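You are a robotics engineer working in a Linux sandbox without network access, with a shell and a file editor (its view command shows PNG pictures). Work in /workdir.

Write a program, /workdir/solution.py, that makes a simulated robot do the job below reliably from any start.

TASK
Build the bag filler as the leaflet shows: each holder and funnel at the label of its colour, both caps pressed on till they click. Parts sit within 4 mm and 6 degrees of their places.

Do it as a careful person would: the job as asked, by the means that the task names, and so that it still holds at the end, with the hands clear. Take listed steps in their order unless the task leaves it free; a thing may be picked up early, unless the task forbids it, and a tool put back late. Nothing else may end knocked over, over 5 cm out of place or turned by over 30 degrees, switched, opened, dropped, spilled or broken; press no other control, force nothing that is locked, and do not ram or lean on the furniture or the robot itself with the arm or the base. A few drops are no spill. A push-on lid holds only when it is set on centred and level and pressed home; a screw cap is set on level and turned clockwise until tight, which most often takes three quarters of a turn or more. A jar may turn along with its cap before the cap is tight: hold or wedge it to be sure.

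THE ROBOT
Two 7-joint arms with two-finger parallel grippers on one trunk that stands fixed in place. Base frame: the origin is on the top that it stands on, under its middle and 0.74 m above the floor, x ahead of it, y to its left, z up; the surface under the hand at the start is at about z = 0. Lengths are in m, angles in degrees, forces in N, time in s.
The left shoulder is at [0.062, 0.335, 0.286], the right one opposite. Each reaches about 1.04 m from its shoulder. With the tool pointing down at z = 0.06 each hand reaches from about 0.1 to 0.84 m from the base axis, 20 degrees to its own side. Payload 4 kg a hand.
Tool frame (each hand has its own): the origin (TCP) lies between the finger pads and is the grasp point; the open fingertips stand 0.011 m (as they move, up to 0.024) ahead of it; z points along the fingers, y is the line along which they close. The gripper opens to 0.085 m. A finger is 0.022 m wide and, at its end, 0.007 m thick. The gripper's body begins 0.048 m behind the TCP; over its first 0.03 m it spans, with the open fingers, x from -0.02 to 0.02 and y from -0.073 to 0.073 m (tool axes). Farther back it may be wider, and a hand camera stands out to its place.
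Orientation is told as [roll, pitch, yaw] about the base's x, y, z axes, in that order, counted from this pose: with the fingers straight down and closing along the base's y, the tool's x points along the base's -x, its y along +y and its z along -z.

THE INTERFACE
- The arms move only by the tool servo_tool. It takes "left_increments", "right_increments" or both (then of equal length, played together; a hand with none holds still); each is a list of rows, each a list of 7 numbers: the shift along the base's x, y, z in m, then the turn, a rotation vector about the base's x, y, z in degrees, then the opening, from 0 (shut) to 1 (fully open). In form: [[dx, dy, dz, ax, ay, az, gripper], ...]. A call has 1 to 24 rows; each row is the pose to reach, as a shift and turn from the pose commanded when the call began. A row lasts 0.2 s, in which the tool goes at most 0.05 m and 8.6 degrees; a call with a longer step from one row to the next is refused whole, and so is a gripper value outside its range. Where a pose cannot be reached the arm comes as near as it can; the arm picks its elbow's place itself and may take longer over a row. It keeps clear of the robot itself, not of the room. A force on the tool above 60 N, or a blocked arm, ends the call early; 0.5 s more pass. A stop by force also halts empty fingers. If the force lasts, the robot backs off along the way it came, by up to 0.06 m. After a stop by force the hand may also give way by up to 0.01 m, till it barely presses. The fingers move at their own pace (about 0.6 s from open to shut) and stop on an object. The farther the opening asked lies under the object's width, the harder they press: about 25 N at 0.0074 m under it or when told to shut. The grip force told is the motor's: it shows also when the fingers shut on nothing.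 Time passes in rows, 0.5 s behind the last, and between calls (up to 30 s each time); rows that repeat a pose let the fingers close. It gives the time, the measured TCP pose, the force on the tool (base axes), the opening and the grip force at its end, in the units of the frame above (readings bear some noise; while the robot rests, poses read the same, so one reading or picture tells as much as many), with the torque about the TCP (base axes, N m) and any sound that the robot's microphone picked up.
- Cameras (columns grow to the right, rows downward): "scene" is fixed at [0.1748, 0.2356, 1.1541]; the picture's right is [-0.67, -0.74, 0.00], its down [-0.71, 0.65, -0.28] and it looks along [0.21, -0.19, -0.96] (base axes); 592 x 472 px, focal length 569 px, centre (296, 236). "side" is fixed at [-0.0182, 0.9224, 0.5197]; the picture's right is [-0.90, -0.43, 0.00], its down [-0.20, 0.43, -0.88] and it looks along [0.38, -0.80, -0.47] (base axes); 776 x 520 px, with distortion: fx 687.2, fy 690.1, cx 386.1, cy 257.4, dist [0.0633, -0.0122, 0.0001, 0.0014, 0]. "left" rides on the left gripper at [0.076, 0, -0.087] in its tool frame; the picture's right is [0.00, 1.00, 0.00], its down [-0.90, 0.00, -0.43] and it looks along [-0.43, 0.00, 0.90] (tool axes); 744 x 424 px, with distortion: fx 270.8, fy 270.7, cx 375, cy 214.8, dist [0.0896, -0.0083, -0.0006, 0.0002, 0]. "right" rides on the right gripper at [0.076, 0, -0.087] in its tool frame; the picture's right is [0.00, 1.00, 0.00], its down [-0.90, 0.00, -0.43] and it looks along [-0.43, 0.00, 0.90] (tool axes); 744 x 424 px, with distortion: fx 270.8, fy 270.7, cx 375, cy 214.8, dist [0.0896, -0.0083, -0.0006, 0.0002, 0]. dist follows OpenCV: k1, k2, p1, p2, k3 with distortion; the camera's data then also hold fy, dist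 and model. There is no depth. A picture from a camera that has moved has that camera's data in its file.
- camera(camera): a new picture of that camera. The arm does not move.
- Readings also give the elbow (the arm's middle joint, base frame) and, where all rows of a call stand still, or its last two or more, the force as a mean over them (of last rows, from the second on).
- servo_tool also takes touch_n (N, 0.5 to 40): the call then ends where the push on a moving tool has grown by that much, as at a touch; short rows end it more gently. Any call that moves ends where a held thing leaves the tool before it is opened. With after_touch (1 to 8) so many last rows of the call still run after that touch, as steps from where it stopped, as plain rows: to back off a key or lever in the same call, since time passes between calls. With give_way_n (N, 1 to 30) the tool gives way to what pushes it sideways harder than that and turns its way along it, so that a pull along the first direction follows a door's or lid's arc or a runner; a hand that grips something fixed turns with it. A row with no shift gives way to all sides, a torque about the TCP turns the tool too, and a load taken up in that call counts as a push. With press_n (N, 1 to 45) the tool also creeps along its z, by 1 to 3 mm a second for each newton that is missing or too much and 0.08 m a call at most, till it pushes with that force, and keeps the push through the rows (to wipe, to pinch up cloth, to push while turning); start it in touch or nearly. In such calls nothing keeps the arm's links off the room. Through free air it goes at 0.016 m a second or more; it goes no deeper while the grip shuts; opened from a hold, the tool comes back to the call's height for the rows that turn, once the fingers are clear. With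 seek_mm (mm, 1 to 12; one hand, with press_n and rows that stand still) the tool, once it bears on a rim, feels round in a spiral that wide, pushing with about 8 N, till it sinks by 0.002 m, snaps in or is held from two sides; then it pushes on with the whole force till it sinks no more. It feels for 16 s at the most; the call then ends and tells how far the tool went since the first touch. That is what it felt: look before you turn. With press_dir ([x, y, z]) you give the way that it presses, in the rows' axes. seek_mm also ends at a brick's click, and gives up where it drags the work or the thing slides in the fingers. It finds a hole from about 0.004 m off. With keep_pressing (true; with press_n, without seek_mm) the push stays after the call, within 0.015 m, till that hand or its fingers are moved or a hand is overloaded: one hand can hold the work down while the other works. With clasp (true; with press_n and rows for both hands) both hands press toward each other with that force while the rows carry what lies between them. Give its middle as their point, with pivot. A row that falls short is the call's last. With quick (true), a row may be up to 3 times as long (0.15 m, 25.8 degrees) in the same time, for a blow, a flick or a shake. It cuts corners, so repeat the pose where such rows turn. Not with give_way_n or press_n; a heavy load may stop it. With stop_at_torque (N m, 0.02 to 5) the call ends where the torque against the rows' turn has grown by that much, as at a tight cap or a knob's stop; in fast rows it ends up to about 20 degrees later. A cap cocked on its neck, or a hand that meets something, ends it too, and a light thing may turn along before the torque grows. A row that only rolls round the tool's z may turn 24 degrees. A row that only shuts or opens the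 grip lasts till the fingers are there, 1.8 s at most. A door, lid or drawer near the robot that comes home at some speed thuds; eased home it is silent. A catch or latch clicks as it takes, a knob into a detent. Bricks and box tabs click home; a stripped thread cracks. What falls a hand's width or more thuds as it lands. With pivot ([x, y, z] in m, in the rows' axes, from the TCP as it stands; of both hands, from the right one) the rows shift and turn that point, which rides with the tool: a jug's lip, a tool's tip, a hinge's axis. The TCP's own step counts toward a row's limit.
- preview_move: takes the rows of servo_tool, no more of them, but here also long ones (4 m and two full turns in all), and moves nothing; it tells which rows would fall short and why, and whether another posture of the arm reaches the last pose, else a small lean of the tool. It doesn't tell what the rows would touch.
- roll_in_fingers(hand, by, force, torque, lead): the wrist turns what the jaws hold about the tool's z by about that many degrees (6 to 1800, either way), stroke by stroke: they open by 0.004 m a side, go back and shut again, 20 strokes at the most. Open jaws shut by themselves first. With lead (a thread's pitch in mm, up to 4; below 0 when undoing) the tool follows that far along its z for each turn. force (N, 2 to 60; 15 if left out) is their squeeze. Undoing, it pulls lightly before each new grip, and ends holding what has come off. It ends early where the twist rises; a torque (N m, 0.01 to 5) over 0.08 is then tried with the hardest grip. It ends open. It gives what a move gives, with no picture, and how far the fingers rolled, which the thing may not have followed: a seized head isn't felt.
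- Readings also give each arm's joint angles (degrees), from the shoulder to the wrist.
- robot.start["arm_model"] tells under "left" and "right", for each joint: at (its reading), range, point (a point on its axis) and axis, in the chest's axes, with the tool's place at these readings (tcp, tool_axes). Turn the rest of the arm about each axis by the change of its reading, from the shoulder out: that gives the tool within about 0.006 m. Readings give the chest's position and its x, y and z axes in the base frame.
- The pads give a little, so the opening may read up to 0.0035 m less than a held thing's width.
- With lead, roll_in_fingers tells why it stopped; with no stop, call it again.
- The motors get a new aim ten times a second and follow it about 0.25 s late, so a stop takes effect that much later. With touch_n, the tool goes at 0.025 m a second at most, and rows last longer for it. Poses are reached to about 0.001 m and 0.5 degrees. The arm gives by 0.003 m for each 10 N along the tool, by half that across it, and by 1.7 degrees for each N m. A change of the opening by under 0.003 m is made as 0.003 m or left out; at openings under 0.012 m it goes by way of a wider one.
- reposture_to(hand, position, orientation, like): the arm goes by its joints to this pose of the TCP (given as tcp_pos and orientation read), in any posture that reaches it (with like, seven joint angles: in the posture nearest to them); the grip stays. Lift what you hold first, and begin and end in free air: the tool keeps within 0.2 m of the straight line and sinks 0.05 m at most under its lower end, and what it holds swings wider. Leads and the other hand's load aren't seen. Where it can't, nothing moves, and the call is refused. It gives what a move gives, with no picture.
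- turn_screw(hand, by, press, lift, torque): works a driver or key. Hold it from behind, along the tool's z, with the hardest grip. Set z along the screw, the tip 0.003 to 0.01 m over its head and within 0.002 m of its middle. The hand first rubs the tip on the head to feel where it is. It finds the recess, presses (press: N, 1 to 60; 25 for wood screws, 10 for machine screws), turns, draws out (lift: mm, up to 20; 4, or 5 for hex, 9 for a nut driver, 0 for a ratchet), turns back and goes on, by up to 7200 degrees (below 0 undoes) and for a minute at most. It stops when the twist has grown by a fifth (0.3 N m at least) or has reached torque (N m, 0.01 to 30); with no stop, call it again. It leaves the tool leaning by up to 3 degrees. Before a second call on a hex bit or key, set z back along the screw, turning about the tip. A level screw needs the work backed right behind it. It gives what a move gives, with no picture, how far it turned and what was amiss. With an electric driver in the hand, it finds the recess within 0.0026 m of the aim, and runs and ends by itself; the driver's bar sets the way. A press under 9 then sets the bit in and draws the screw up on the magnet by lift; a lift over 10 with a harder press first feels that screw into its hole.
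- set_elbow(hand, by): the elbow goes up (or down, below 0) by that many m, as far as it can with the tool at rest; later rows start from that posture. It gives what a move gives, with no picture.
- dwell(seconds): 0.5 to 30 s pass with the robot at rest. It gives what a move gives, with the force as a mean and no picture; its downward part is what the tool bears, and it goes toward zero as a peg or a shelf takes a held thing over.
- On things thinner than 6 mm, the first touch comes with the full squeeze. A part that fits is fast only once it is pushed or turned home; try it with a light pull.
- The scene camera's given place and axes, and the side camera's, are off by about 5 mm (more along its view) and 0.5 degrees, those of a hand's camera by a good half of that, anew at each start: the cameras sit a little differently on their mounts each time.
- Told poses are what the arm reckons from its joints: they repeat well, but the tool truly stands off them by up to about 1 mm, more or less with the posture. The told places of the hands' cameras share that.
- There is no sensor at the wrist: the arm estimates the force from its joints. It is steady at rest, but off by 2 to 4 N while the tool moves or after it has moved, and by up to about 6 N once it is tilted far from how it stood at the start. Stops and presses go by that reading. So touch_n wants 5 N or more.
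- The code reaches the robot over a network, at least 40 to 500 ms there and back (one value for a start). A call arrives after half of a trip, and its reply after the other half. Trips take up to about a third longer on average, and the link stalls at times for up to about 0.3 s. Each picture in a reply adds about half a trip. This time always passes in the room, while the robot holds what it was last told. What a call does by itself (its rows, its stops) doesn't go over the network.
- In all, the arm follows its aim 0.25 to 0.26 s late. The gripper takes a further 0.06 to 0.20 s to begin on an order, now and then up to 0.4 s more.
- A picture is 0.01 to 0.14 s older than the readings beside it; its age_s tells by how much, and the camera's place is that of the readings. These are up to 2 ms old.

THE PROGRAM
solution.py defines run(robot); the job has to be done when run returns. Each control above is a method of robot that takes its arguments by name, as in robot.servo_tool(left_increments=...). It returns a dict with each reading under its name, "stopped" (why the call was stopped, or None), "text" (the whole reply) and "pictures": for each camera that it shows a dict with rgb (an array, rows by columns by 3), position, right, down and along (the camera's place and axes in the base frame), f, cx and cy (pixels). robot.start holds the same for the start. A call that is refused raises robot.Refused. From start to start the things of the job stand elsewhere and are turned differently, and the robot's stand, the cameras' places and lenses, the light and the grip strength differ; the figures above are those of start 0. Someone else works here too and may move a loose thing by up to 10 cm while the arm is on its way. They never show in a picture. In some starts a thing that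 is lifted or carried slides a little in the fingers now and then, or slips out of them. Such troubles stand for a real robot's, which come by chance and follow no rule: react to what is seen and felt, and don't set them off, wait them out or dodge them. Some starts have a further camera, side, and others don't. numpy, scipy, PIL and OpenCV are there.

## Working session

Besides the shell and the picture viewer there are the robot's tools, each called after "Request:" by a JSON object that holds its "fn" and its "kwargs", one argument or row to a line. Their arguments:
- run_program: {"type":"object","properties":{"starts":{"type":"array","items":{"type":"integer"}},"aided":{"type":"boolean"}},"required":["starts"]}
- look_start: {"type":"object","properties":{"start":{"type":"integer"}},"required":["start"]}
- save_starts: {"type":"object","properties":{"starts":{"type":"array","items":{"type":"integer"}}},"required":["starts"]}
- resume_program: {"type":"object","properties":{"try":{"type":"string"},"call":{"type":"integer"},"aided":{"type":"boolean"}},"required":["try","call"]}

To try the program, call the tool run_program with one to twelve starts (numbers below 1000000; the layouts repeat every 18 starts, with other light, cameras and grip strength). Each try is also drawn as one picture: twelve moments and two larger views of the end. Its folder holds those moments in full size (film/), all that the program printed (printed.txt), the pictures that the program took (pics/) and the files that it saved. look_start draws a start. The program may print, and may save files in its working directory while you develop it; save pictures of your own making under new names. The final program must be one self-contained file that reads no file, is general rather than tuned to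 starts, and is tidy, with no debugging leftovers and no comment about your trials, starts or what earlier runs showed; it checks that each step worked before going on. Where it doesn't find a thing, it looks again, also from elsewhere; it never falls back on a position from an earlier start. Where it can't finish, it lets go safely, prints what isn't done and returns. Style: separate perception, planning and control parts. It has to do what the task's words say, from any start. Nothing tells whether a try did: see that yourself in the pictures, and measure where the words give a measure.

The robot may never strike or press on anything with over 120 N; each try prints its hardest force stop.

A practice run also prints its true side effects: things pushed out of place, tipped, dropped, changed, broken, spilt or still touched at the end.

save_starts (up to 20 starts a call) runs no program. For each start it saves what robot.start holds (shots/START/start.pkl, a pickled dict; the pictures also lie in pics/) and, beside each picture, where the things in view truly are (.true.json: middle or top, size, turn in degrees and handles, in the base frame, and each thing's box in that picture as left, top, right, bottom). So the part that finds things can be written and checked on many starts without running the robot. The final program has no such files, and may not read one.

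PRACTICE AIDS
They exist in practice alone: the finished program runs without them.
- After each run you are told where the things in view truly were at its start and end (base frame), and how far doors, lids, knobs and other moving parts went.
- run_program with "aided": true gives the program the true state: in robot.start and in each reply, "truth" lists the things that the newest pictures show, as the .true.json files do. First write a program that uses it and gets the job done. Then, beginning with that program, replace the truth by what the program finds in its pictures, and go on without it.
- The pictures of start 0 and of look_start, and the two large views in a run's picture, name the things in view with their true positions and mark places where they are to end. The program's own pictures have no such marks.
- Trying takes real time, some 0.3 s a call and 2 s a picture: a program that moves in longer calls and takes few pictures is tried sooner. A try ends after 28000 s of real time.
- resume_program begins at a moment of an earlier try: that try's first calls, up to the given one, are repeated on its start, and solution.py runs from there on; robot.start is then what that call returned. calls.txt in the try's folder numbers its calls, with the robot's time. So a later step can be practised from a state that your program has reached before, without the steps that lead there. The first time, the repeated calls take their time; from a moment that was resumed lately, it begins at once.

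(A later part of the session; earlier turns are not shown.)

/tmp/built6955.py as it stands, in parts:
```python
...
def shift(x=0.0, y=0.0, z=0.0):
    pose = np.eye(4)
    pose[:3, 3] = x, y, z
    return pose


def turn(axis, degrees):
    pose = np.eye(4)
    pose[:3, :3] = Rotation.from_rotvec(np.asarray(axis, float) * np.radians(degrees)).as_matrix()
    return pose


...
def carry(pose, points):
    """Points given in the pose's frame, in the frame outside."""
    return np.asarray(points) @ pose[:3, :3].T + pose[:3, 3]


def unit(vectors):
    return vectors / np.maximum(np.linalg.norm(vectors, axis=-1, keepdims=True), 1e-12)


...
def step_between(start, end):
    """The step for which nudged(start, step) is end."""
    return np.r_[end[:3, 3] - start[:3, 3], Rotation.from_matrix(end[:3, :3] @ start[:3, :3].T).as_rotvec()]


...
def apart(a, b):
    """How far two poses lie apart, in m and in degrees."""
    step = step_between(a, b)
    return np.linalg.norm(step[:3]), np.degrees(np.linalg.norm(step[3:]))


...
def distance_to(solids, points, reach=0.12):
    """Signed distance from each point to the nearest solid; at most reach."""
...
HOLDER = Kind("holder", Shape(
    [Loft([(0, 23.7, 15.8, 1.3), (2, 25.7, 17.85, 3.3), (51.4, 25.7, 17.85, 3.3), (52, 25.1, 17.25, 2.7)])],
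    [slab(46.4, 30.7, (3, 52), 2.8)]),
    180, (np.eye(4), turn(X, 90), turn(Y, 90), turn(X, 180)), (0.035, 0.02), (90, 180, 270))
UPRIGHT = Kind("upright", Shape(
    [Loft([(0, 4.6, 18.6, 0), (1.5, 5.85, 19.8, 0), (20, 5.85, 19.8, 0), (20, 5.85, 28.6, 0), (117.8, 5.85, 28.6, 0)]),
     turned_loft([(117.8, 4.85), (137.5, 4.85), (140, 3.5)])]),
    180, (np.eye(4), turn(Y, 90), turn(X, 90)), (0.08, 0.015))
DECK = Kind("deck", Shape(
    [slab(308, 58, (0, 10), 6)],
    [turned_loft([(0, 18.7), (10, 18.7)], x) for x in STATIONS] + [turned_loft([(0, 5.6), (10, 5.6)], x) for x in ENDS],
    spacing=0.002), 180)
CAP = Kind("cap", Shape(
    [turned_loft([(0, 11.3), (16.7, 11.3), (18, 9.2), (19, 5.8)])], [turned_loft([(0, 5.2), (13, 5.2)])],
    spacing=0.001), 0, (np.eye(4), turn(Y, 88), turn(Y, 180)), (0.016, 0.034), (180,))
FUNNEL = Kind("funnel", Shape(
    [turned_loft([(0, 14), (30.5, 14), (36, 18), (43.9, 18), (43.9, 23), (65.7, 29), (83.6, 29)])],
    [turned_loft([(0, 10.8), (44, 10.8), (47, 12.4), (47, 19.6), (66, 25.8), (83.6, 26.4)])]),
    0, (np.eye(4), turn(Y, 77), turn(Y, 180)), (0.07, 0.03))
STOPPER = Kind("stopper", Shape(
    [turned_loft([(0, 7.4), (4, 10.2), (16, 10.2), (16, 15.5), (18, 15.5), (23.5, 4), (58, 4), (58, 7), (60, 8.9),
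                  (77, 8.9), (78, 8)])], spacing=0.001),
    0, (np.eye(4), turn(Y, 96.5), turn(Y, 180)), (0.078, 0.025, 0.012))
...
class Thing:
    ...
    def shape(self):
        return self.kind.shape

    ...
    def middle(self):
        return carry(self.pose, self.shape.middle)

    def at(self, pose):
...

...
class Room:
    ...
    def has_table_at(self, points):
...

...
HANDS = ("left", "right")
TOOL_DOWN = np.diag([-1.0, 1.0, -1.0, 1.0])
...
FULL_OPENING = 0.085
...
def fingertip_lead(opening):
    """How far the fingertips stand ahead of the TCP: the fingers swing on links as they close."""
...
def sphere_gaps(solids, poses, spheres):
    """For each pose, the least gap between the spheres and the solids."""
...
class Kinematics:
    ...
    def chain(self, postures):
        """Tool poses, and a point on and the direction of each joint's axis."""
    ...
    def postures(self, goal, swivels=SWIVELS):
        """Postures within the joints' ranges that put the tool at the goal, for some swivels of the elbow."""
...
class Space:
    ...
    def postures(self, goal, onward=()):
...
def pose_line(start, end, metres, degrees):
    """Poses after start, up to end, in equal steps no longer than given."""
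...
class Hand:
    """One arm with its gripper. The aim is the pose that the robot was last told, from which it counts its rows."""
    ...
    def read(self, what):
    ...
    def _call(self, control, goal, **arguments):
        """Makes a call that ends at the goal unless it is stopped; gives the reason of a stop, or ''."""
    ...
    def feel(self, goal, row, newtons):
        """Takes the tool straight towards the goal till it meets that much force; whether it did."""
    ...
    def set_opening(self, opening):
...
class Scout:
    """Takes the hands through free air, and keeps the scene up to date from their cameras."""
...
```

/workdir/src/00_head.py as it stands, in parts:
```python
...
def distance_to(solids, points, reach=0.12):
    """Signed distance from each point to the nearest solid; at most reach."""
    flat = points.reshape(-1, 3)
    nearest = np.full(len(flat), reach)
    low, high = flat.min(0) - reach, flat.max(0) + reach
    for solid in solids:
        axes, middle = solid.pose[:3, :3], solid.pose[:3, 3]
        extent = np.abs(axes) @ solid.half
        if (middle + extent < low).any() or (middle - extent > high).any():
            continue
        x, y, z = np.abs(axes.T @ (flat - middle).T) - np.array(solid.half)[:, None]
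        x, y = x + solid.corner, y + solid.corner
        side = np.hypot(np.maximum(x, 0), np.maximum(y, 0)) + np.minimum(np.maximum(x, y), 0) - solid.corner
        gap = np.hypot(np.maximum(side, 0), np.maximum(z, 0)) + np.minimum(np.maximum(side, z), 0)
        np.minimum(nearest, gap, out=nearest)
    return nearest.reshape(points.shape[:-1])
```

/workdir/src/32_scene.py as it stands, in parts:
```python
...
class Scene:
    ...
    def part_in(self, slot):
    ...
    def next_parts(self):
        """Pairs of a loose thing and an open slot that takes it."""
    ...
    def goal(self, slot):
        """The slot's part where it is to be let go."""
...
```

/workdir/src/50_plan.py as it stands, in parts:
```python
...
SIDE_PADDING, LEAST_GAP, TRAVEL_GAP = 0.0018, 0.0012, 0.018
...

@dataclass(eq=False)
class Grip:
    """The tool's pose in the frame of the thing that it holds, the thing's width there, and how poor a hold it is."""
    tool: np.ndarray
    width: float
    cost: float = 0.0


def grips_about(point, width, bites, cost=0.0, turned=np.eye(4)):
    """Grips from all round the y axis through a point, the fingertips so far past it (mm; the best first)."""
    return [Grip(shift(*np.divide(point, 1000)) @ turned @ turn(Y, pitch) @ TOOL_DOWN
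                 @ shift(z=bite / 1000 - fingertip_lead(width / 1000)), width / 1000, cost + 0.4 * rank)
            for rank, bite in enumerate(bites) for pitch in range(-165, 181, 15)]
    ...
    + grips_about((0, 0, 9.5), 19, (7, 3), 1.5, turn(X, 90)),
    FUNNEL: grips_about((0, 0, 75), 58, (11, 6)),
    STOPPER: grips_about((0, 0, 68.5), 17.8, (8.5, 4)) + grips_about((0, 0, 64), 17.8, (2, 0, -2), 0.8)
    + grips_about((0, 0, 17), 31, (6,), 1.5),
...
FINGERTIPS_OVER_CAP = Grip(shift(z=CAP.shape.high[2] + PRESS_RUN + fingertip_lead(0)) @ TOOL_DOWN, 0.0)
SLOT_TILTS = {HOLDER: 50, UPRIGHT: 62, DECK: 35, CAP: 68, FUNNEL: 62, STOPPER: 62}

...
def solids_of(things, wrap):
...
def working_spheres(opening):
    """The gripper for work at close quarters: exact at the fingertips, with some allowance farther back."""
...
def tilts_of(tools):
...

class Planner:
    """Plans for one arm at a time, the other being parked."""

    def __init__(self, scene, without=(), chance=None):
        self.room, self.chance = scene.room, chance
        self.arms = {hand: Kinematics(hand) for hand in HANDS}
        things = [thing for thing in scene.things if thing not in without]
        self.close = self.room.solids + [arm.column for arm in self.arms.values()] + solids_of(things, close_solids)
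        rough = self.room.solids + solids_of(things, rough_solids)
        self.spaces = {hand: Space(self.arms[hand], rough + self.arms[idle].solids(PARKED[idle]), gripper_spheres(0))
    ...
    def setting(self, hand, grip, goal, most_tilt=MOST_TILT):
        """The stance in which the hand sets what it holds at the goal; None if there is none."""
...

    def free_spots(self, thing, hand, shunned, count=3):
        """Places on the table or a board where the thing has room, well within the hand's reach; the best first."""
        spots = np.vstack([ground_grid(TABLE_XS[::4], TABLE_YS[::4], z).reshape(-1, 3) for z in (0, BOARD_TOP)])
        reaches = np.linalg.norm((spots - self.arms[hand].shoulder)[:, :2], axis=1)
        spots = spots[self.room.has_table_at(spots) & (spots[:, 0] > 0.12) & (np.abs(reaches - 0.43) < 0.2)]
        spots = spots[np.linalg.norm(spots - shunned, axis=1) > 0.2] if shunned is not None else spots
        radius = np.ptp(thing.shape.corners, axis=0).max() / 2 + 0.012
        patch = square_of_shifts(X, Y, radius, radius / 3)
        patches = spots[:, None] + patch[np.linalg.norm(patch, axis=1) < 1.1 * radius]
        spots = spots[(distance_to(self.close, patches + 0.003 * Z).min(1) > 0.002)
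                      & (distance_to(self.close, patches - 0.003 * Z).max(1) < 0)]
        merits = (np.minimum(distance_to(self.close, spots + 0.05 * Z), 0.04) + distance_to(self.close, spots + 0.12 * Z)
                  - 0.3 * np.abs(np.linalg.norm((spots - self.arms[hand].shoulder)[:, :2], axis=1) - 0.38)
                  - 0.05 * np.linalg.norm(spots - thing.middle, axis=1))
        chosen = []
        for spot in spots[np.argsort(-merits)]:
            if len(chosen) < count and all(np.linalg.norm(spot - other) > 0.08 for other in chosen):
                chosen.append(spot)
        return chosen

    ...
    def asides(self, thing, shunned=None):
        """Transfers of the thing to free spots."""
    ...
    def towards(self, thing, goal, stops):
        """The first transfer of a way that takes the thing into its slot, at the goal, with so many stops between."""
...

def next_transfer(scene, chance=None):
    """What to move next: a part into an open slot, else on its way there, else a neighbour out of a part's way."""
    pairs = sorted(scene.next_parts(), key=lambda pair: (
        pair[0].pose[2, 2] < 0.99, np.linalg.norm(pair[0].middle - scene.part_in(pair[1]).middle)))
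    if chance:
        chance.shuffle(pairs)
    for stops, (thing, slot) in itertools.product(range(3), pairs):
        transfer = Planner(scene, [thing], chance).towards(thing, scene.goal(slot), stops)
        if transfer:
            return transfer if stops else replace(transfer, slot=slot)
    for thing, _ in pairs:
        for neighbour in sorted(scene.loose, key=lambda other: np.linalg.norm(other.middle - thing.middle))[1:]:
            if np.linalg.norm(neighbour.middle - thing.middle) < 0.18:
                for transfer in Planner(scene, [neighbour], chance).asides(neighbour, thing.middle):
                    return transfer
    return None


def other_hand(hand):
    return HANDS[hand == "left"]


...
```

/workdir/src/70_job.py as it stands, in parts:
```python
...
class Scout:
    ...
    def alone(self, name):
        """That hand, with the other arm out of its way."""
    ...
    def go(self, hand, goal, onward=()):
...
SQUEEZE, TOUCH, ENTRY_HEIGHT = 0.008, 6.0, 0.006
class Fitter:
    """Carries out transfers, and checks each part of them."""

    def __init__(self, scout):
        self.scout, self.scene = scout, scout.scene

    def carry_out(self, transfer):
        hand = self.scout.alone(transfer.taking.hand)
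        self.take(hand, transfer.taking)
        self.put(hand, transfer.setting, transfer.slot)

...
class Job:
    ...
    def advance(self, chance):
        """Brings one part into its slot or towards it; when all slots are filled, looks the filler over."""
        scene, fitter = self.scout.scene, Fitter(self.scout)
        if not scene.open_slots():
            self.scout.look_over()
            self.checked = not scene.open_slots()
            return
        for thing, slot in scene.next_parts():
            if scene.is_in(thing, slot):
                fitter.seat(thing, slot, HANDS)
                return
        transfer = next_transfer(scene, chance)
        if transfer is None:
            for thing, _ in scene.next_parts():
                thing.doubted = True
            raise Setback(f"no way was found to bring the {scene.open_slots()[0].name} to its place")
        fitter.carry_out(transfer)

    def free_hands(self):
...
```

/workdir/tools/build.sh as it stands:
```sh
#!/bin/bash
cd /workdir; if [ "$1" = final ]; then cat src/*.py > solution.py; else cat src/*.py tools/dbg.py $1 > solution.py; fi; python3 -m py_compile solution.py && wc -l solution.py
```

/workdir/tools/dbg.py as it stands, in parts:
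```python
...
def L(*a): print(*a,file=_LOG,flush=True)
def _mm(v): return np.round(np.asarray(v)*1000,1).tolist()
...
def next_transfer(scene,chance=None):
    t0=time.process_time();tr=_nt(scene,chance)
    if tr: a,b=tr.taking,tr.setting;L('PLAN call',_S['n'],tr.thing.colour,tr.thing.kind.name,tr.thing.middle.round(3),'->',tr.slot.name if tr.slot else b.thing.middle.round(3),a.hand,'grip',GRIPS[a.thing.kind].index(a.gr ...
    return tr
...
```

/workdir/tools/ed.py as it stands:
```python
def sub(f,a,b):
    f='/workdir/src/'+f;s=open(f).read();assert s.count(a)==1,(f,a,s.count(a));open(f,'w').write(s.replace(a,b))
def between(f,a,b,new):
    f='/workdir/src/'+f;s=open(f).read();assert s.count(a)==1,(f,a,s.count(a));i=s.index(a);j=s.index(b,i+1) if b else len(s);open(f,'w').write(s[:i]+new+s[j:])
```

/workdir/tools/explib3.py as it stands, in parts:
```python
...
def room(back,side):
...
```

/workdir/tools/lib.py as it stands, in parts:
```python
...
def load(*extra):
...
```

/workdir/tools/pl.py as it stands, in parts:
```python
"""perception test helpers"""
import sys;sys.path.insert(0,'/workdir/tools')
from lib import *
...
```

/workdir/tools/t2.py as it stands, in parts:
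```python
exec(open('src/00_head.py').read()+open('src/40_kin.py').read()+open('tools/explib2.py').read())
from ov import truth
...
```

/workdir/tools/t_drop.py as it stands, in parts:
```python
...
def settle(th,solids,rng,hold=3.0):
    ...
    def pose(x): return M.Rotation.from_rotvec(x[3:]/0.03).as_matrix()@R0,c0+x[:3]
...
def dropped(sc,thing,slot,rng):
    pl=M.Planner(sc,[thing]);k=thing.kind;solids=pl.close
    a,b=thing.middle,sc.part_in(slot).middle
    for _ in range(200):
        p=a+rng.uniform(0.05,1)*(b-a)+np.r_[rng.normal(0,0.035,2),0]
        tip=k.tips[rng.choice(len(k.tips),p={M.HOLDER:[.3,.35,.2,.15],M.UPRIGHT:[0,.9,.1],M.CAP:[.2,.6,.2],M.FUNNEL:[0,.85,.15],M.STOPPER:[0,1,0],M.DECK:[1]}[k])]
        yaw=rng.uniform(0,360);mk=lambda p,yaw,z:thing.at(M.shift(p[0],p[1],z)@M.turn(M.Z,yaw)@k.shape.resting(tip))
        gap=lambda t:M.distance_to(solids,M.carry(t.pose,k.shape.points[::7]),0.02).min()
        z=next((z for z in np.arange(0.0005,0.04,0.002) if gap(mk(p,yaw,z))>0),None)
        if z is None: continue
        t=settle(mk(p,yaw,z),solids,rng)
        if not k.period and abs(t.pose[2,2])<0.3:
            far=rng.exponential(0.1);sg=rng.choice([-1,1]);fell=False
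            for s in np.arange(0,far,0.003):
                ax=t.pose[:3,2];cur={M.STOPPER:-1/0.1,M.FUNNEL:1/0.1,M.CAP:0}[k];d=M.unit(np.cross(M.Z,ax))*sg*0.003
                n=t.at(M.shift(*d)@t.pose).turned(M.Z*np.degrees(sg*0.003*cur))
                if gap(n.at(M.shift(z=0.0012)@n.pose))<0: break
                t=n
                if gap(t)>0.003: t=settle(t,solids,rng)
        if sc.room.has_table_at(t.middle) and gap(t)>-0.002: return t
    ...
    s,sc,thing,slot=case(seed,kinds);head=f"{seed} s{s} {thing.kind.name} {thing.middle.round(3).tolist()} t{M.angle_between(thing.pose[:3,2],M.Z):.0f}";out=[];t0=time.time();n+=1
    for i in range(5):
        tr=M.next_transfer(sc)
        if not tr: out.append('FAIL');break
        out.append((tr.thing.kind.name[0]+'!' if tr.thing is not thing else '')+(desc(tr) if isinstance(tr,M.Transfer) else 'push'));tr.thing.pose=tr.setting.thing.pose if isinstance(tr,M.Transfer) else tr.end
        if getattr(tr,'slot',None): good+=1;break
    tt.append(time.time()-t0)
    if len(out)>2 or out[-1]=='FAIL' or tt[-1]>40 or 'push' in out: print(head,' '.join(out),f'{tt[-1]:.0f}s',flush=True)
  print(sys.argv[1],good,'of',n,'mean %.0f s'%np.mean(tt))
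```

```bash
cd /workdir/tools && export OMP_NUM_THREADS=1 && cat > /tmp/e5.py <<'EOF'
import sys;sys.path.insert(0,'/workdir/tools')
from ed import *
sub('00_head.py','low, high = flat.min(0) - reach, flat.max(0) + reach','low, high = flat.min(0, initial=9) - reach, flat.max(0, initial=-9) + reach')
EOF
python3 /tmp/e5.py; sed -i 's/for _ in range(200):/for _ in range(2000):/; s/rng.normal(0,0.035,2),0\]/rng.normal(0,0.035+_*0.0005,2),0]/' t_drop.py
cd ../runs; for d in 01[3-8]_*; do grep -B7 "SETBACK.*slipped" $d/log.txt | grep "12.0}\|left the tool\|SETB\|servo" | awk -v d=$d '{print d": "$0}' | sed 's/F \[[^]]*\]//; s/{.touch_n.: /{/' | cut -c1-110 | tail -40; done | grep -B2 SETB | grep -v "^--" | head -60
```

```text
014_start1:    191 servo l 3  t376 [335.9, 394.4, 71.6]  w 58.0  
014_start1:    192 servo l 22  t382 [324.0, 98.4, 190.5]  w 49.1 the held thing left the tool {'heard': 'thud'
014_start1: SETBACK the deck has slipped out of the left hand
014_start1:    238 servo l 3  t465 [194.6, 519.8, 78.2]  w 22.4  
014_start1:    239 servo l 9  t468 [276.6, 369.4, 143.8]  w 14.4 the held thing left the tool 
014_start1: SETBACK the cap has slipped out of the left hand
014_start1:    316 servo l 24  t646 [400.1, 397.6, 79.7]  w 22.7  
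014_start1:    317 servo l 3  t647 [402.6, 399.9, 78.6]  w 22.7  
014_start1: SETBACK the cap has slid too far in the fingers
014_start1:    319 servo l 8 {12.0} t648 [402.6, 399.6, 94.0]  w 14.4 the held thing left the tool 
014_start1: SETBACK the cap has slipped out of the left hand
014_start5:    122 servo r 5  t271 [263.2, -170.5, 102.8]  w 36.0  
014_start5:    124 servo r 4  t273 [308.2, -111.3, 102.7]  w 27.2 the held thing left the tool 
014_start5: SETBACK the holder has slipped out of the right hand
014_start5:    209 servo r 3  t441 [295.4, -445.3, 83.1]  w 52.0  
014_start5:    210 servo r 20  t444 [307.7, -446.6, 138.6]  w 44.0 the held thing left the tool 
014_start5: SETBACK the holder has slipped out of the right hand
015_start1:    371 servo l 3  t788 [397.8, 244.5, 202.1]  w 22.7  
015_start1:    372 servo l 24  t792 [270.8, 638.0, 232.4]  w 13.7 the held thing left the tool {'heard': 'thud
015_start1: SETBACK the cap has slipped out of the left hand
015_start5:    213 servo r 3  t453 [355.6, -561.4, 94.2]  w 36.0  
015_start5:    214 servo r 24  t458 [545.5, -188.3, 164.8]  w 27.2 the held thing left the tool {'heard': 'thu
015_start5: SETBACK the holder has slipped out of the right hand
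016_start1:    192 servo l 5 {12.0} t382 [336.4, 394.4, 44.7]  w 58.0  
016_start1:    193 servo l 3  t383 [336.8, 394.2, 72.3]  w 49.1 the held thing left the tool 
016_start1: SETBACK the deck has slipped out of the left hand
016_start1:    296 servo l 3  t563 [438.9, -43.2, 131.9]  w 58.0  
016_start1:    297 servo l 24  t566 [399.0, 26.3, 145.1]  w 49.1 the held thing left the tool 
016_start1: SETBACK the funnel has slipped out of the left hand
016_start1:    441 servo l 3  t874 [494.5, -118.4, 131.8]  w 17.5  
016_start1:    442 servo l 24  t877 [473.7, -98.3, 140.8]  w 9.2 the held thing left the tool 
016_start1: SETBACK the stopper has slipped out of the left hand
016_start14:    124 servo r 3  t310 [270.2, -308.2, 131.9]  w 18.1  
016_start14:    125 servo r 7  t313 [299.1, -370.0, 126.7]  w 9.7 the held thing left the tool 
016_start14: SETBACK the stopper has slipped out of the right hand
018_start12:    179 servo l 5 {12.0} t414 [412.5, 585.6, 142.1]  w 12.0  
018_start12:    180 servo l 3  t415 [413.1, 584.9, 169.5]  w 4.1 the held thing left the tool 
018_start12: SETBACK the upright has slipped out of the left hand
018_start13:    194 servo l 3  t439 [140.1, -251.9, 100.3]  w 36.0  
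018_start13:    195 servo l 14  t444 [200.0, -60.7, 84.6]  w 27.9 the held thing left the tool 
018_start13: SETBACK the holder has slipped out of the left hand
018_start4:    380 servo r 3  t750 [456.0, -259.2, 132.2]  w 58.1  
018_start4:    381 servo r 24  t753 [468.7, -195.8, 138.0]  w 49.9 the held thing left the tool 
018_start4: SETBACK the funnel has slipped out of the right hand
```

```bash
cd /workdir/tools && export OMP_NUM_THREADS=1 && (timeout 570 python3 t_drop.py upright,holder,cap 0 66 > /tmp/p1.txt 2>&1 & timeout 570 python3 t_drop.py stopper,funnel 0 40 > /tmp/p2.txt 2>&1; wait); cat /tmp/p1.txt /tmp/p2.txt
```

```text
5 s12 cap [0.17, 0.434, 0.01] t90 FAIL 2s
23 s0 cap [0.325, 0.105, 0.01] t90 FAIL 6s
36 s6 upright [0.291, 0.311, 0.01] t91 c!l0:0/0 FAIL 15s
44 s12 cap [0.392, -0.032, 0.009] t180 s!r0:0/0 f!r0:0/0 FAIL 9s
45 s16 upright [0.255, 0.128, 0.018] t90 FAIL 3s
53 s13 cap [0.316, 0.177, 0.009] t180 FAIL 2s
54 s5 upright [0.309, 0.309, 0.036] t90 c!l0:0/0 c!l0:0/0 FAIL 23s
60 s3 upright [0.339, 0.362, 0.02] t90 c!l1:15/15 FAIL 17s
63 s8 upright [0.49, 0.399, 0.02] t90 c!l0:0/0 FAIL 16s
upright,holder,cap 57 of 66 mean 4 s
21 s5 funnel [0.444, -0.066, 0.042] t180 FAIL 2s
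23 s0 funnel [0.341, -0.108, 0.042] t180 s!r0:0/0 FAIL 9s
30 s1 stopper [0.319, 0.099, 0.013] t96 FAIL 4s
33 s15 funnel [0.496, -0.348, 0.05] t180 s!r0:0/0 FAIL 7s
36 s6 stopper [0.357, 0.076, 0.013] t96 FAIL 4s
stopper,funnel 35 of 40 mean 4 s
```

```bash
cd /workdir/tools && export OMP_NUM_THREADS=1 && cat > /tmp/e6.py <<'EOF'
import sys;sys.path.insert(0,'/workdir/tools')
from ed import *
sub('50_plan.py','''    FUNNEL: grips_about((0, 0, 75), 58, (11, 6)),
''','''    FUNNEL: grips_about((0, 0, 75), 58, (11, 6)) + grips_about((0, 0, 72), 58, (2, -1), 1)
    + grips_about((0, 0, 18), 28, (9,), 1),
''')
sub('50_plan.py','''class Planner:
''','''@dataclass
class Shove:
    """A push with the shut fingertips that slides a thing out of a tight place: the tool's poses, one after another."""
    hand: str
    thing: Thing
    hover: np.ndarray
    start: np.ndarray
    end: np.ndarray


class Planner:
''')
sub('50_plan.py','''        merits = (np.minimum(distance_to(self.close, spots + 0.05 * Z), 0.04) + distance_to(self.close, spots + 0.12 * Z)
                  - 0.3 * np.abs(np.linalg.norm((spots - self.arms[hand].shoulder)[:, :2], axis=1) - 0.38)
                  - 0.05 * np.linalg.norm(spots - thing.middle, axis=1))
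''','''        merits = self._openness(spots, hand) - 0.05 * np.linalg.norm(spots - thing.middle, axis=1)
''')
sub('50_plan.py','''    def free_spots(self''','''    def _openness(self, spots, hand):
        """How well the hand could work at each of the spots."""
        return (np.minimum(distance_to(self.close, spots + 0.05 * Z), 0.04) + distance_to(self.close, spots + 0.12 * Z)
                - 0.3 * np.abs(np.linalg.norm((spots - self.arms[hand].shoulder)[:, :2], axis=1) - 0.38))

    def free_spots(self''')
between('50_plan.py','\n\ndef next_transfer(','def other_hand(','''
    def _slides(self, thing, hand):
        """Level shifts of the thing that nothing bars; first those that take it to the most open places."""
        skin = carry(thing.pose, thing.shape.points[::9]) + 0.002 * Z
        least = min(distance_to(self.close, skin).min(), 0) - 0.002
        slides = []
        for way in map(level_direction, range(0, 360, 15)):
            steps = np.arange(0.01, 0.125, 0.01)[:, None] * way
            free = (distance_to(self.close, skin + steps[:, None]).min(1) > least) & self.room.has_table_at(thing.middle + 2 * steps)
            slides += list(steps[np.logical_and.accumulate(free)][1::3])
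        ends = np.reshape(slides, (-1, 3)) + thing.middle * [1, 1, 0]
        merits = self._openness(ends, hand) + 2 * distance_to(self.close, ends + 0.02 * Z, 0.02) + 0.1 * np.linalg.norm(slides)
        if self.chance:
            merits += self.chance.uniform(0, 0.03, len(merits))
        return [slides[index] for index in np.argsort(-merits)]

    def shoves(self, thing):
        """Pushes that slide the thing to where it has more room."""
        spheres, own = working_spheres(0), solids_of([thing], close_solids)
        core = carry(thing.pose, thing.shape.core)
        aims = [thing.middle, *core[np.argsort(-np.linalg.norm(core - thing.middle, axis=1))[[0, 4, 8]]]]
        hands = sorted(HANDS, key=lambda hand: np.linalg.norm(self.arms[hand].shoulder - thing.middle))
        for slide, aim in itertools.product(self._slides(thing, hands[0]), aims):
            tools = shift(*aim[:2], max(aim[2], thing.middle[2])) @ POKES
            tools = tools[sphere_gaps(self.close, tools, spheres) > LEAST_GAP]
            for tool in tools:
                backs = [shift(*-distance * unit(slide)) @ tool for distance in np.arange(0.01, 0.11, 0.003)]
                start = backs[np.argmax(sphere_gaps(own, backs, spheres) > 0.002)]
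                hover, end = start @ shift(z=-0.09), shift(*slide + 0.005 * unit(slide)) @ start
                if sphere_gaps(self.close, pose_line(start, end, 0.005, 2), spheres).min() > LEAST_GAP \\
                        and sphere_gaps(self.close + own, pose_line(hover, start, 0.005, 2), spheres).min() > LEAST_GAP:
                    yield from (Shove(hand, thing, hover, start, end) for hand in hands
                                if len(self.spaces[hand].postures(hover, [start, end, start])))


def next_move(scene, chance=None):
    """A transfer of a part into an open slot, else on its way there; else a move that gives a part more room."""
    pairs = sorted(scene.next_parts(), key=lambda pair: (
        pair[0].pose[2, 2] < 0.99, np.linalg.norm(pair[0].middle - scene.part_in(pair[1]).middle)))
    if chance:
        chance.shuffle(pairs)
    for stops, (thing, slot) in itertools.product(range(3), pairs):
        transfer = Planner(scene, [thing], chance).towards(thing, scene.goal(slot), stops)
        if transfer:
            return transfer if stops else replace(transfer, slot=slot)
    for thing, slot in pairs:
        neighbours = sorted((other for other in scene.loose if 0 < np.linalg.norm(other.middle - thing.middle) < 0.2),
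                            key=lambda other: np.linalg.norm(other.middle - thing.middle))
        clearings = (move for other in neighbours for move in Planner(scene, [other], chance).asides(other, thing.middle))
        shoves, cleared = Planner(scene, [thing], chance).shoves(thing), Planner(scene, [thing, *neighbours], chance)
        crowded = neighbours and any(cleared.towards(thing, scene.goal(slot), stops) for stops in range(2))
        for move in itertools.chain(*(clearings, shoves)[::1 if crowded else -1]):
            return move
    return None


''')
sub('50_plan.py','''SLOT_TILTS =''','''POKES = np.array([turn(Z, yaw) @ turn(Y, tilt) @ turn(Z, roll) @ TOOL_DOWN @ shift(z=0.002 - fingertip_lead(0))
                  for tilt in (0, 20, 40, 55) for roll in (0, 90, 180, 270)[:4 if tilt else 1] for yaw in range(0, 360, 30)])
SLOT_TILTS =''')
sub('70_job.py','''        transfer = next_transfer(scene, chance)
        if transfer is None:
''','''        move = next_move(scene, chance)
        if move is None:
''')
sub('70_job.py','''        fitter.carry_out(transfer)
''','''        (fitter.shove if isinstance(move, Shove) else fitter.transfer)(move)
''')
sub('70_job.py','''    """Carries out transfers, and checks each part of them."""''','''    """Carries out moves, and checks each part of them."""''')
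sub('70_job.py','''    def carry_out(self, transfer):''','''    def shove(self, shove):
        hand, thing = self.scout.alone(shove.hand), shove.thing
        hand.set_opening(0)
        self.scout.go(hand, shove.hover, [shove.start, shove.end])
        hand.move(shove.hover)
        thing.doubted = True
        if not hand.feel(shove.start, 0.005, TOUCH):
            hand.feel(shove.end, 0.005, 1.5 * TOUCH)
            thing.pose = shift(*(hand.pose - shove.start)[:2, 3]) @ thing.pose
            hand.feel(shove.start, 0.005, 2 * TOUCH)
        hand.move(hand.aim @ shift(z=-apart(shove.hover, hand.aim)[0]))

    def transfer(self, transfer):''')
EOF
python3 /tmp/e6.py; sed -i 's/next_transfer/next_move/g' t_drop.py t_plan.py dbg.py; python3 - <<'EOF'
f='/workdir/tools/t_drop.py';s=open(f).read()
s=s.replace("else 'push'));tr.thing.pose=tr.setting.thing.pose if isinstance(tr,M.Transfer) else tr.end","else f'push{tr.hand[0]}{M.tilts_of(tr.start):.0f}{((tr.end-tr.start)[:2,3]*100).round()}'));tr.thing.pose=tr.setting.thing.pose if isinstance(tr,M.Transfer) else settle(tr.thing.at(M.shift(*(tr.end-tr.start)[:3,3]*0.9)@tr.thing.pose),M.Planner(sc,[tr.thing]).close,np.random.default_rng(0)).pose").replace("'push' in out","'push' in str(out)").replace("range(5)","range(6)")
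open(f,'w').write(s)
f='/workdir/tools/dbg.py';s=open(f).read()
s=s.replace("    if tr: a,b=tr.taking","    if isinstance(tr,Shove): L('PLAN call',_S['n'],'SHOVE',tr.thing.kind.name,tr.thing.middle.round(3),tr.hand,'tilt %.0f'%tilts_of(tr.start),_mm((tr.end-tr.start)[:2,3]),'cpu %.0f'%(time.process_time()-t0))\n    elif tr: a,b=tr.taking")
open(f,'w').write(s)
EOF
(timeout 570 python3 t_drop.py upright,holder,cap x 5 23 36 44 45 53 54 60 63 > /tmp/p1.txt 2>&1 & timeout 570 python3 t_drop.py stopper,funnel x 21 23 30 33 36 > /tmp/p2.txt 2>&1; wait); cat /tmp/p1.txt /tmp/p2.txt
```

```text
5 s12 cap [0.17, 0.434, 0.01] t90 pushl20[-3. 11.] l1:12/2 l1:28/60 5s
23 s0 cap [0.325, 0.105, 0.01] t90 pushr20[ 6. 10.] l2:30/60 10s
36 s6 upright [0.291, 0.311, 0.01] t91 c!l0:0/0 pushr0[12.  0.] r9:31/60 32s
44 s12 cap [0.392, -0.032, 0.009] t180 pushr20[2. 1.] s!r0:0/0 f!r0:0/0 l4:30/62 o3/10 r1:28/60 78s
45 s16 upright [0.255, 0.128, 0.018] t90 pushl0[ -6. -10.] l5:30/60 5s
53 s13 cap [0.316, 0.177, 0.009] t180 pushl55[11.  3.] l4:30/62 o10/6 l1:28/60 27s
54 s5 upright [0.309, 0.309, 0.036] t90 pushr0[10. -6.] FAIL 20s
60 s3 upright [0.339, 0.362, 0.02] t90 c!l1:15/15 c!l1:15/15 pushl20[8. 2.] r12:14/0 o6/10 r5:30/60 187s
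63 s8 upright [0.49, 0.399, 0.02] t90 c!l0:0/0 pushl0[-8.  2.] FAIL 39s
upright,holder,cap 7 of 9 mean 45 s
30 s1 stopper [0.319, 0.099, 0.013] t96 pushl20[12.  0.] l3:37/60 37s
36 s6 stopper [0.357, 0.076, 0.013] t96 pushl40[  6. -10.] r3:37/60 43s
stopper,funnel 5 of 5 mean 21 s
```

```bash
cd /workdir/tools && export OMP_NUM_THREADS=1 && python3 - <<'EOF'
from ed import *
sub('50_plan.py',' + 0.1 * np.linalg.norm(slides)','')
EOF
cat > drop.py <<'EOF'

# ---------------- practice hook: lets go of the load on purpose, to exercise the recovery
_DROP={'rng':None,'load':None,'at':None,'done':Counter(),'moved':0.0}
_DROP_P={HOLDER:0.3,UPRIGHT:0.5,DECK:DECK_P,CAP:0.4,FUNNEL:0.35,STOPPER:0.35}
_servo=Hand.servo
def _servo2(s,poses,**o):
    D=_DROP
    if D['rng'] is None: D['rng']=np.random.default_rng(int(abs(s.pose[0,3])*1e5)+SALT+int(s.link.robot.start['pictures']['left']['rgb'].sum())%1000)
    if s.load and not o:
        if D['load'] is not s.load:
            k=s.load.thing.kind;D['load']=s.load;D['moved']=0.0;far=np.linalg.norm((s.load.origin.thing.middle-_JOB[0].scene.base.middle)[:2])
            D['at']=D['rng'].uniform(0.03,far+(0.2 if k is DECK else 0.05)) if D['rng'].uniform()<_DROP_P[k] and D['done'][k]<(1 if k is DECK else 2) else None
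        if D['at']:
            gone=D['moved']+np.cumsum([apart(a,b)[0] for a,b in itertools.pairwise([s.aim,*poses])]);D['moved']=gone[-1]
            if gone[-1]>D['at']:
                i=min(int(np.argmax(gone>D['at'])),20);poses=list(poses[:i+3]);poses+=poses[-1:]*(i+3-len(poses));D['at']=None;D['done'][s.load.thing.kind]+=1
                steps=[step_between(s.aim,p) for p in poses];g=s.asked_opening/FULL_OPENING
                rows=[[*st[:3].tolist(),*np.degrees(st[3:]).tolist(),g if j<i else min(1,(s.load.grip.width+0.008)/FULL_OPENING)] for j,st in enumerate(steps)]
                load,s.load=s.load,None;s._call('servo_tool',poses[-1],**{s.name+'_increments':rows});_servo(s,[s.aim]*3)
                L('DROPPED',load.thing.kind.name,_mm(s.pose[:3,3]));s.load=load;return _servo(s,[s.aim]*2)
    return _servo(s,poses,**o)
Hand.servo=_servo2
_JOB=[];_sinit=Scout.__init__
def _sinit2(s,robot): _JOB.append(s);_sinit(s,robot)
Scout.__init__=_sinit2
EOF
(echo "DECK_P=0.7;SALT=1"; cat drop.py) > /tmp/x.py; ./build.sh /tmp/x.py; cat > lg.sh <<'EOF'
#!/bin/bash
# condensed log of the setbacks of a run: lg.sh 019_start3
grep "SHOVE\|SETBACK\|IDENT\|REVISE\|NOTICE\|DROPPED\|PLAN.*-> \[" /workdir/runs/$1/log.txt | tail -n +${2:-2} | sed 's/ MB [0-9]* real [0-9]*//; s/np.True_/T/g; s/np.False_/F/g; s/ views//; s/gone \[\] //; s/missing \[\]//; s/new \[\] //' | grep -v "^REVISE [0-9]* cpu [0-9]* $" | cut -c1-${3:-170}
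EOF
chmod +x lg.sh
```

```text
2597 solution.py
```

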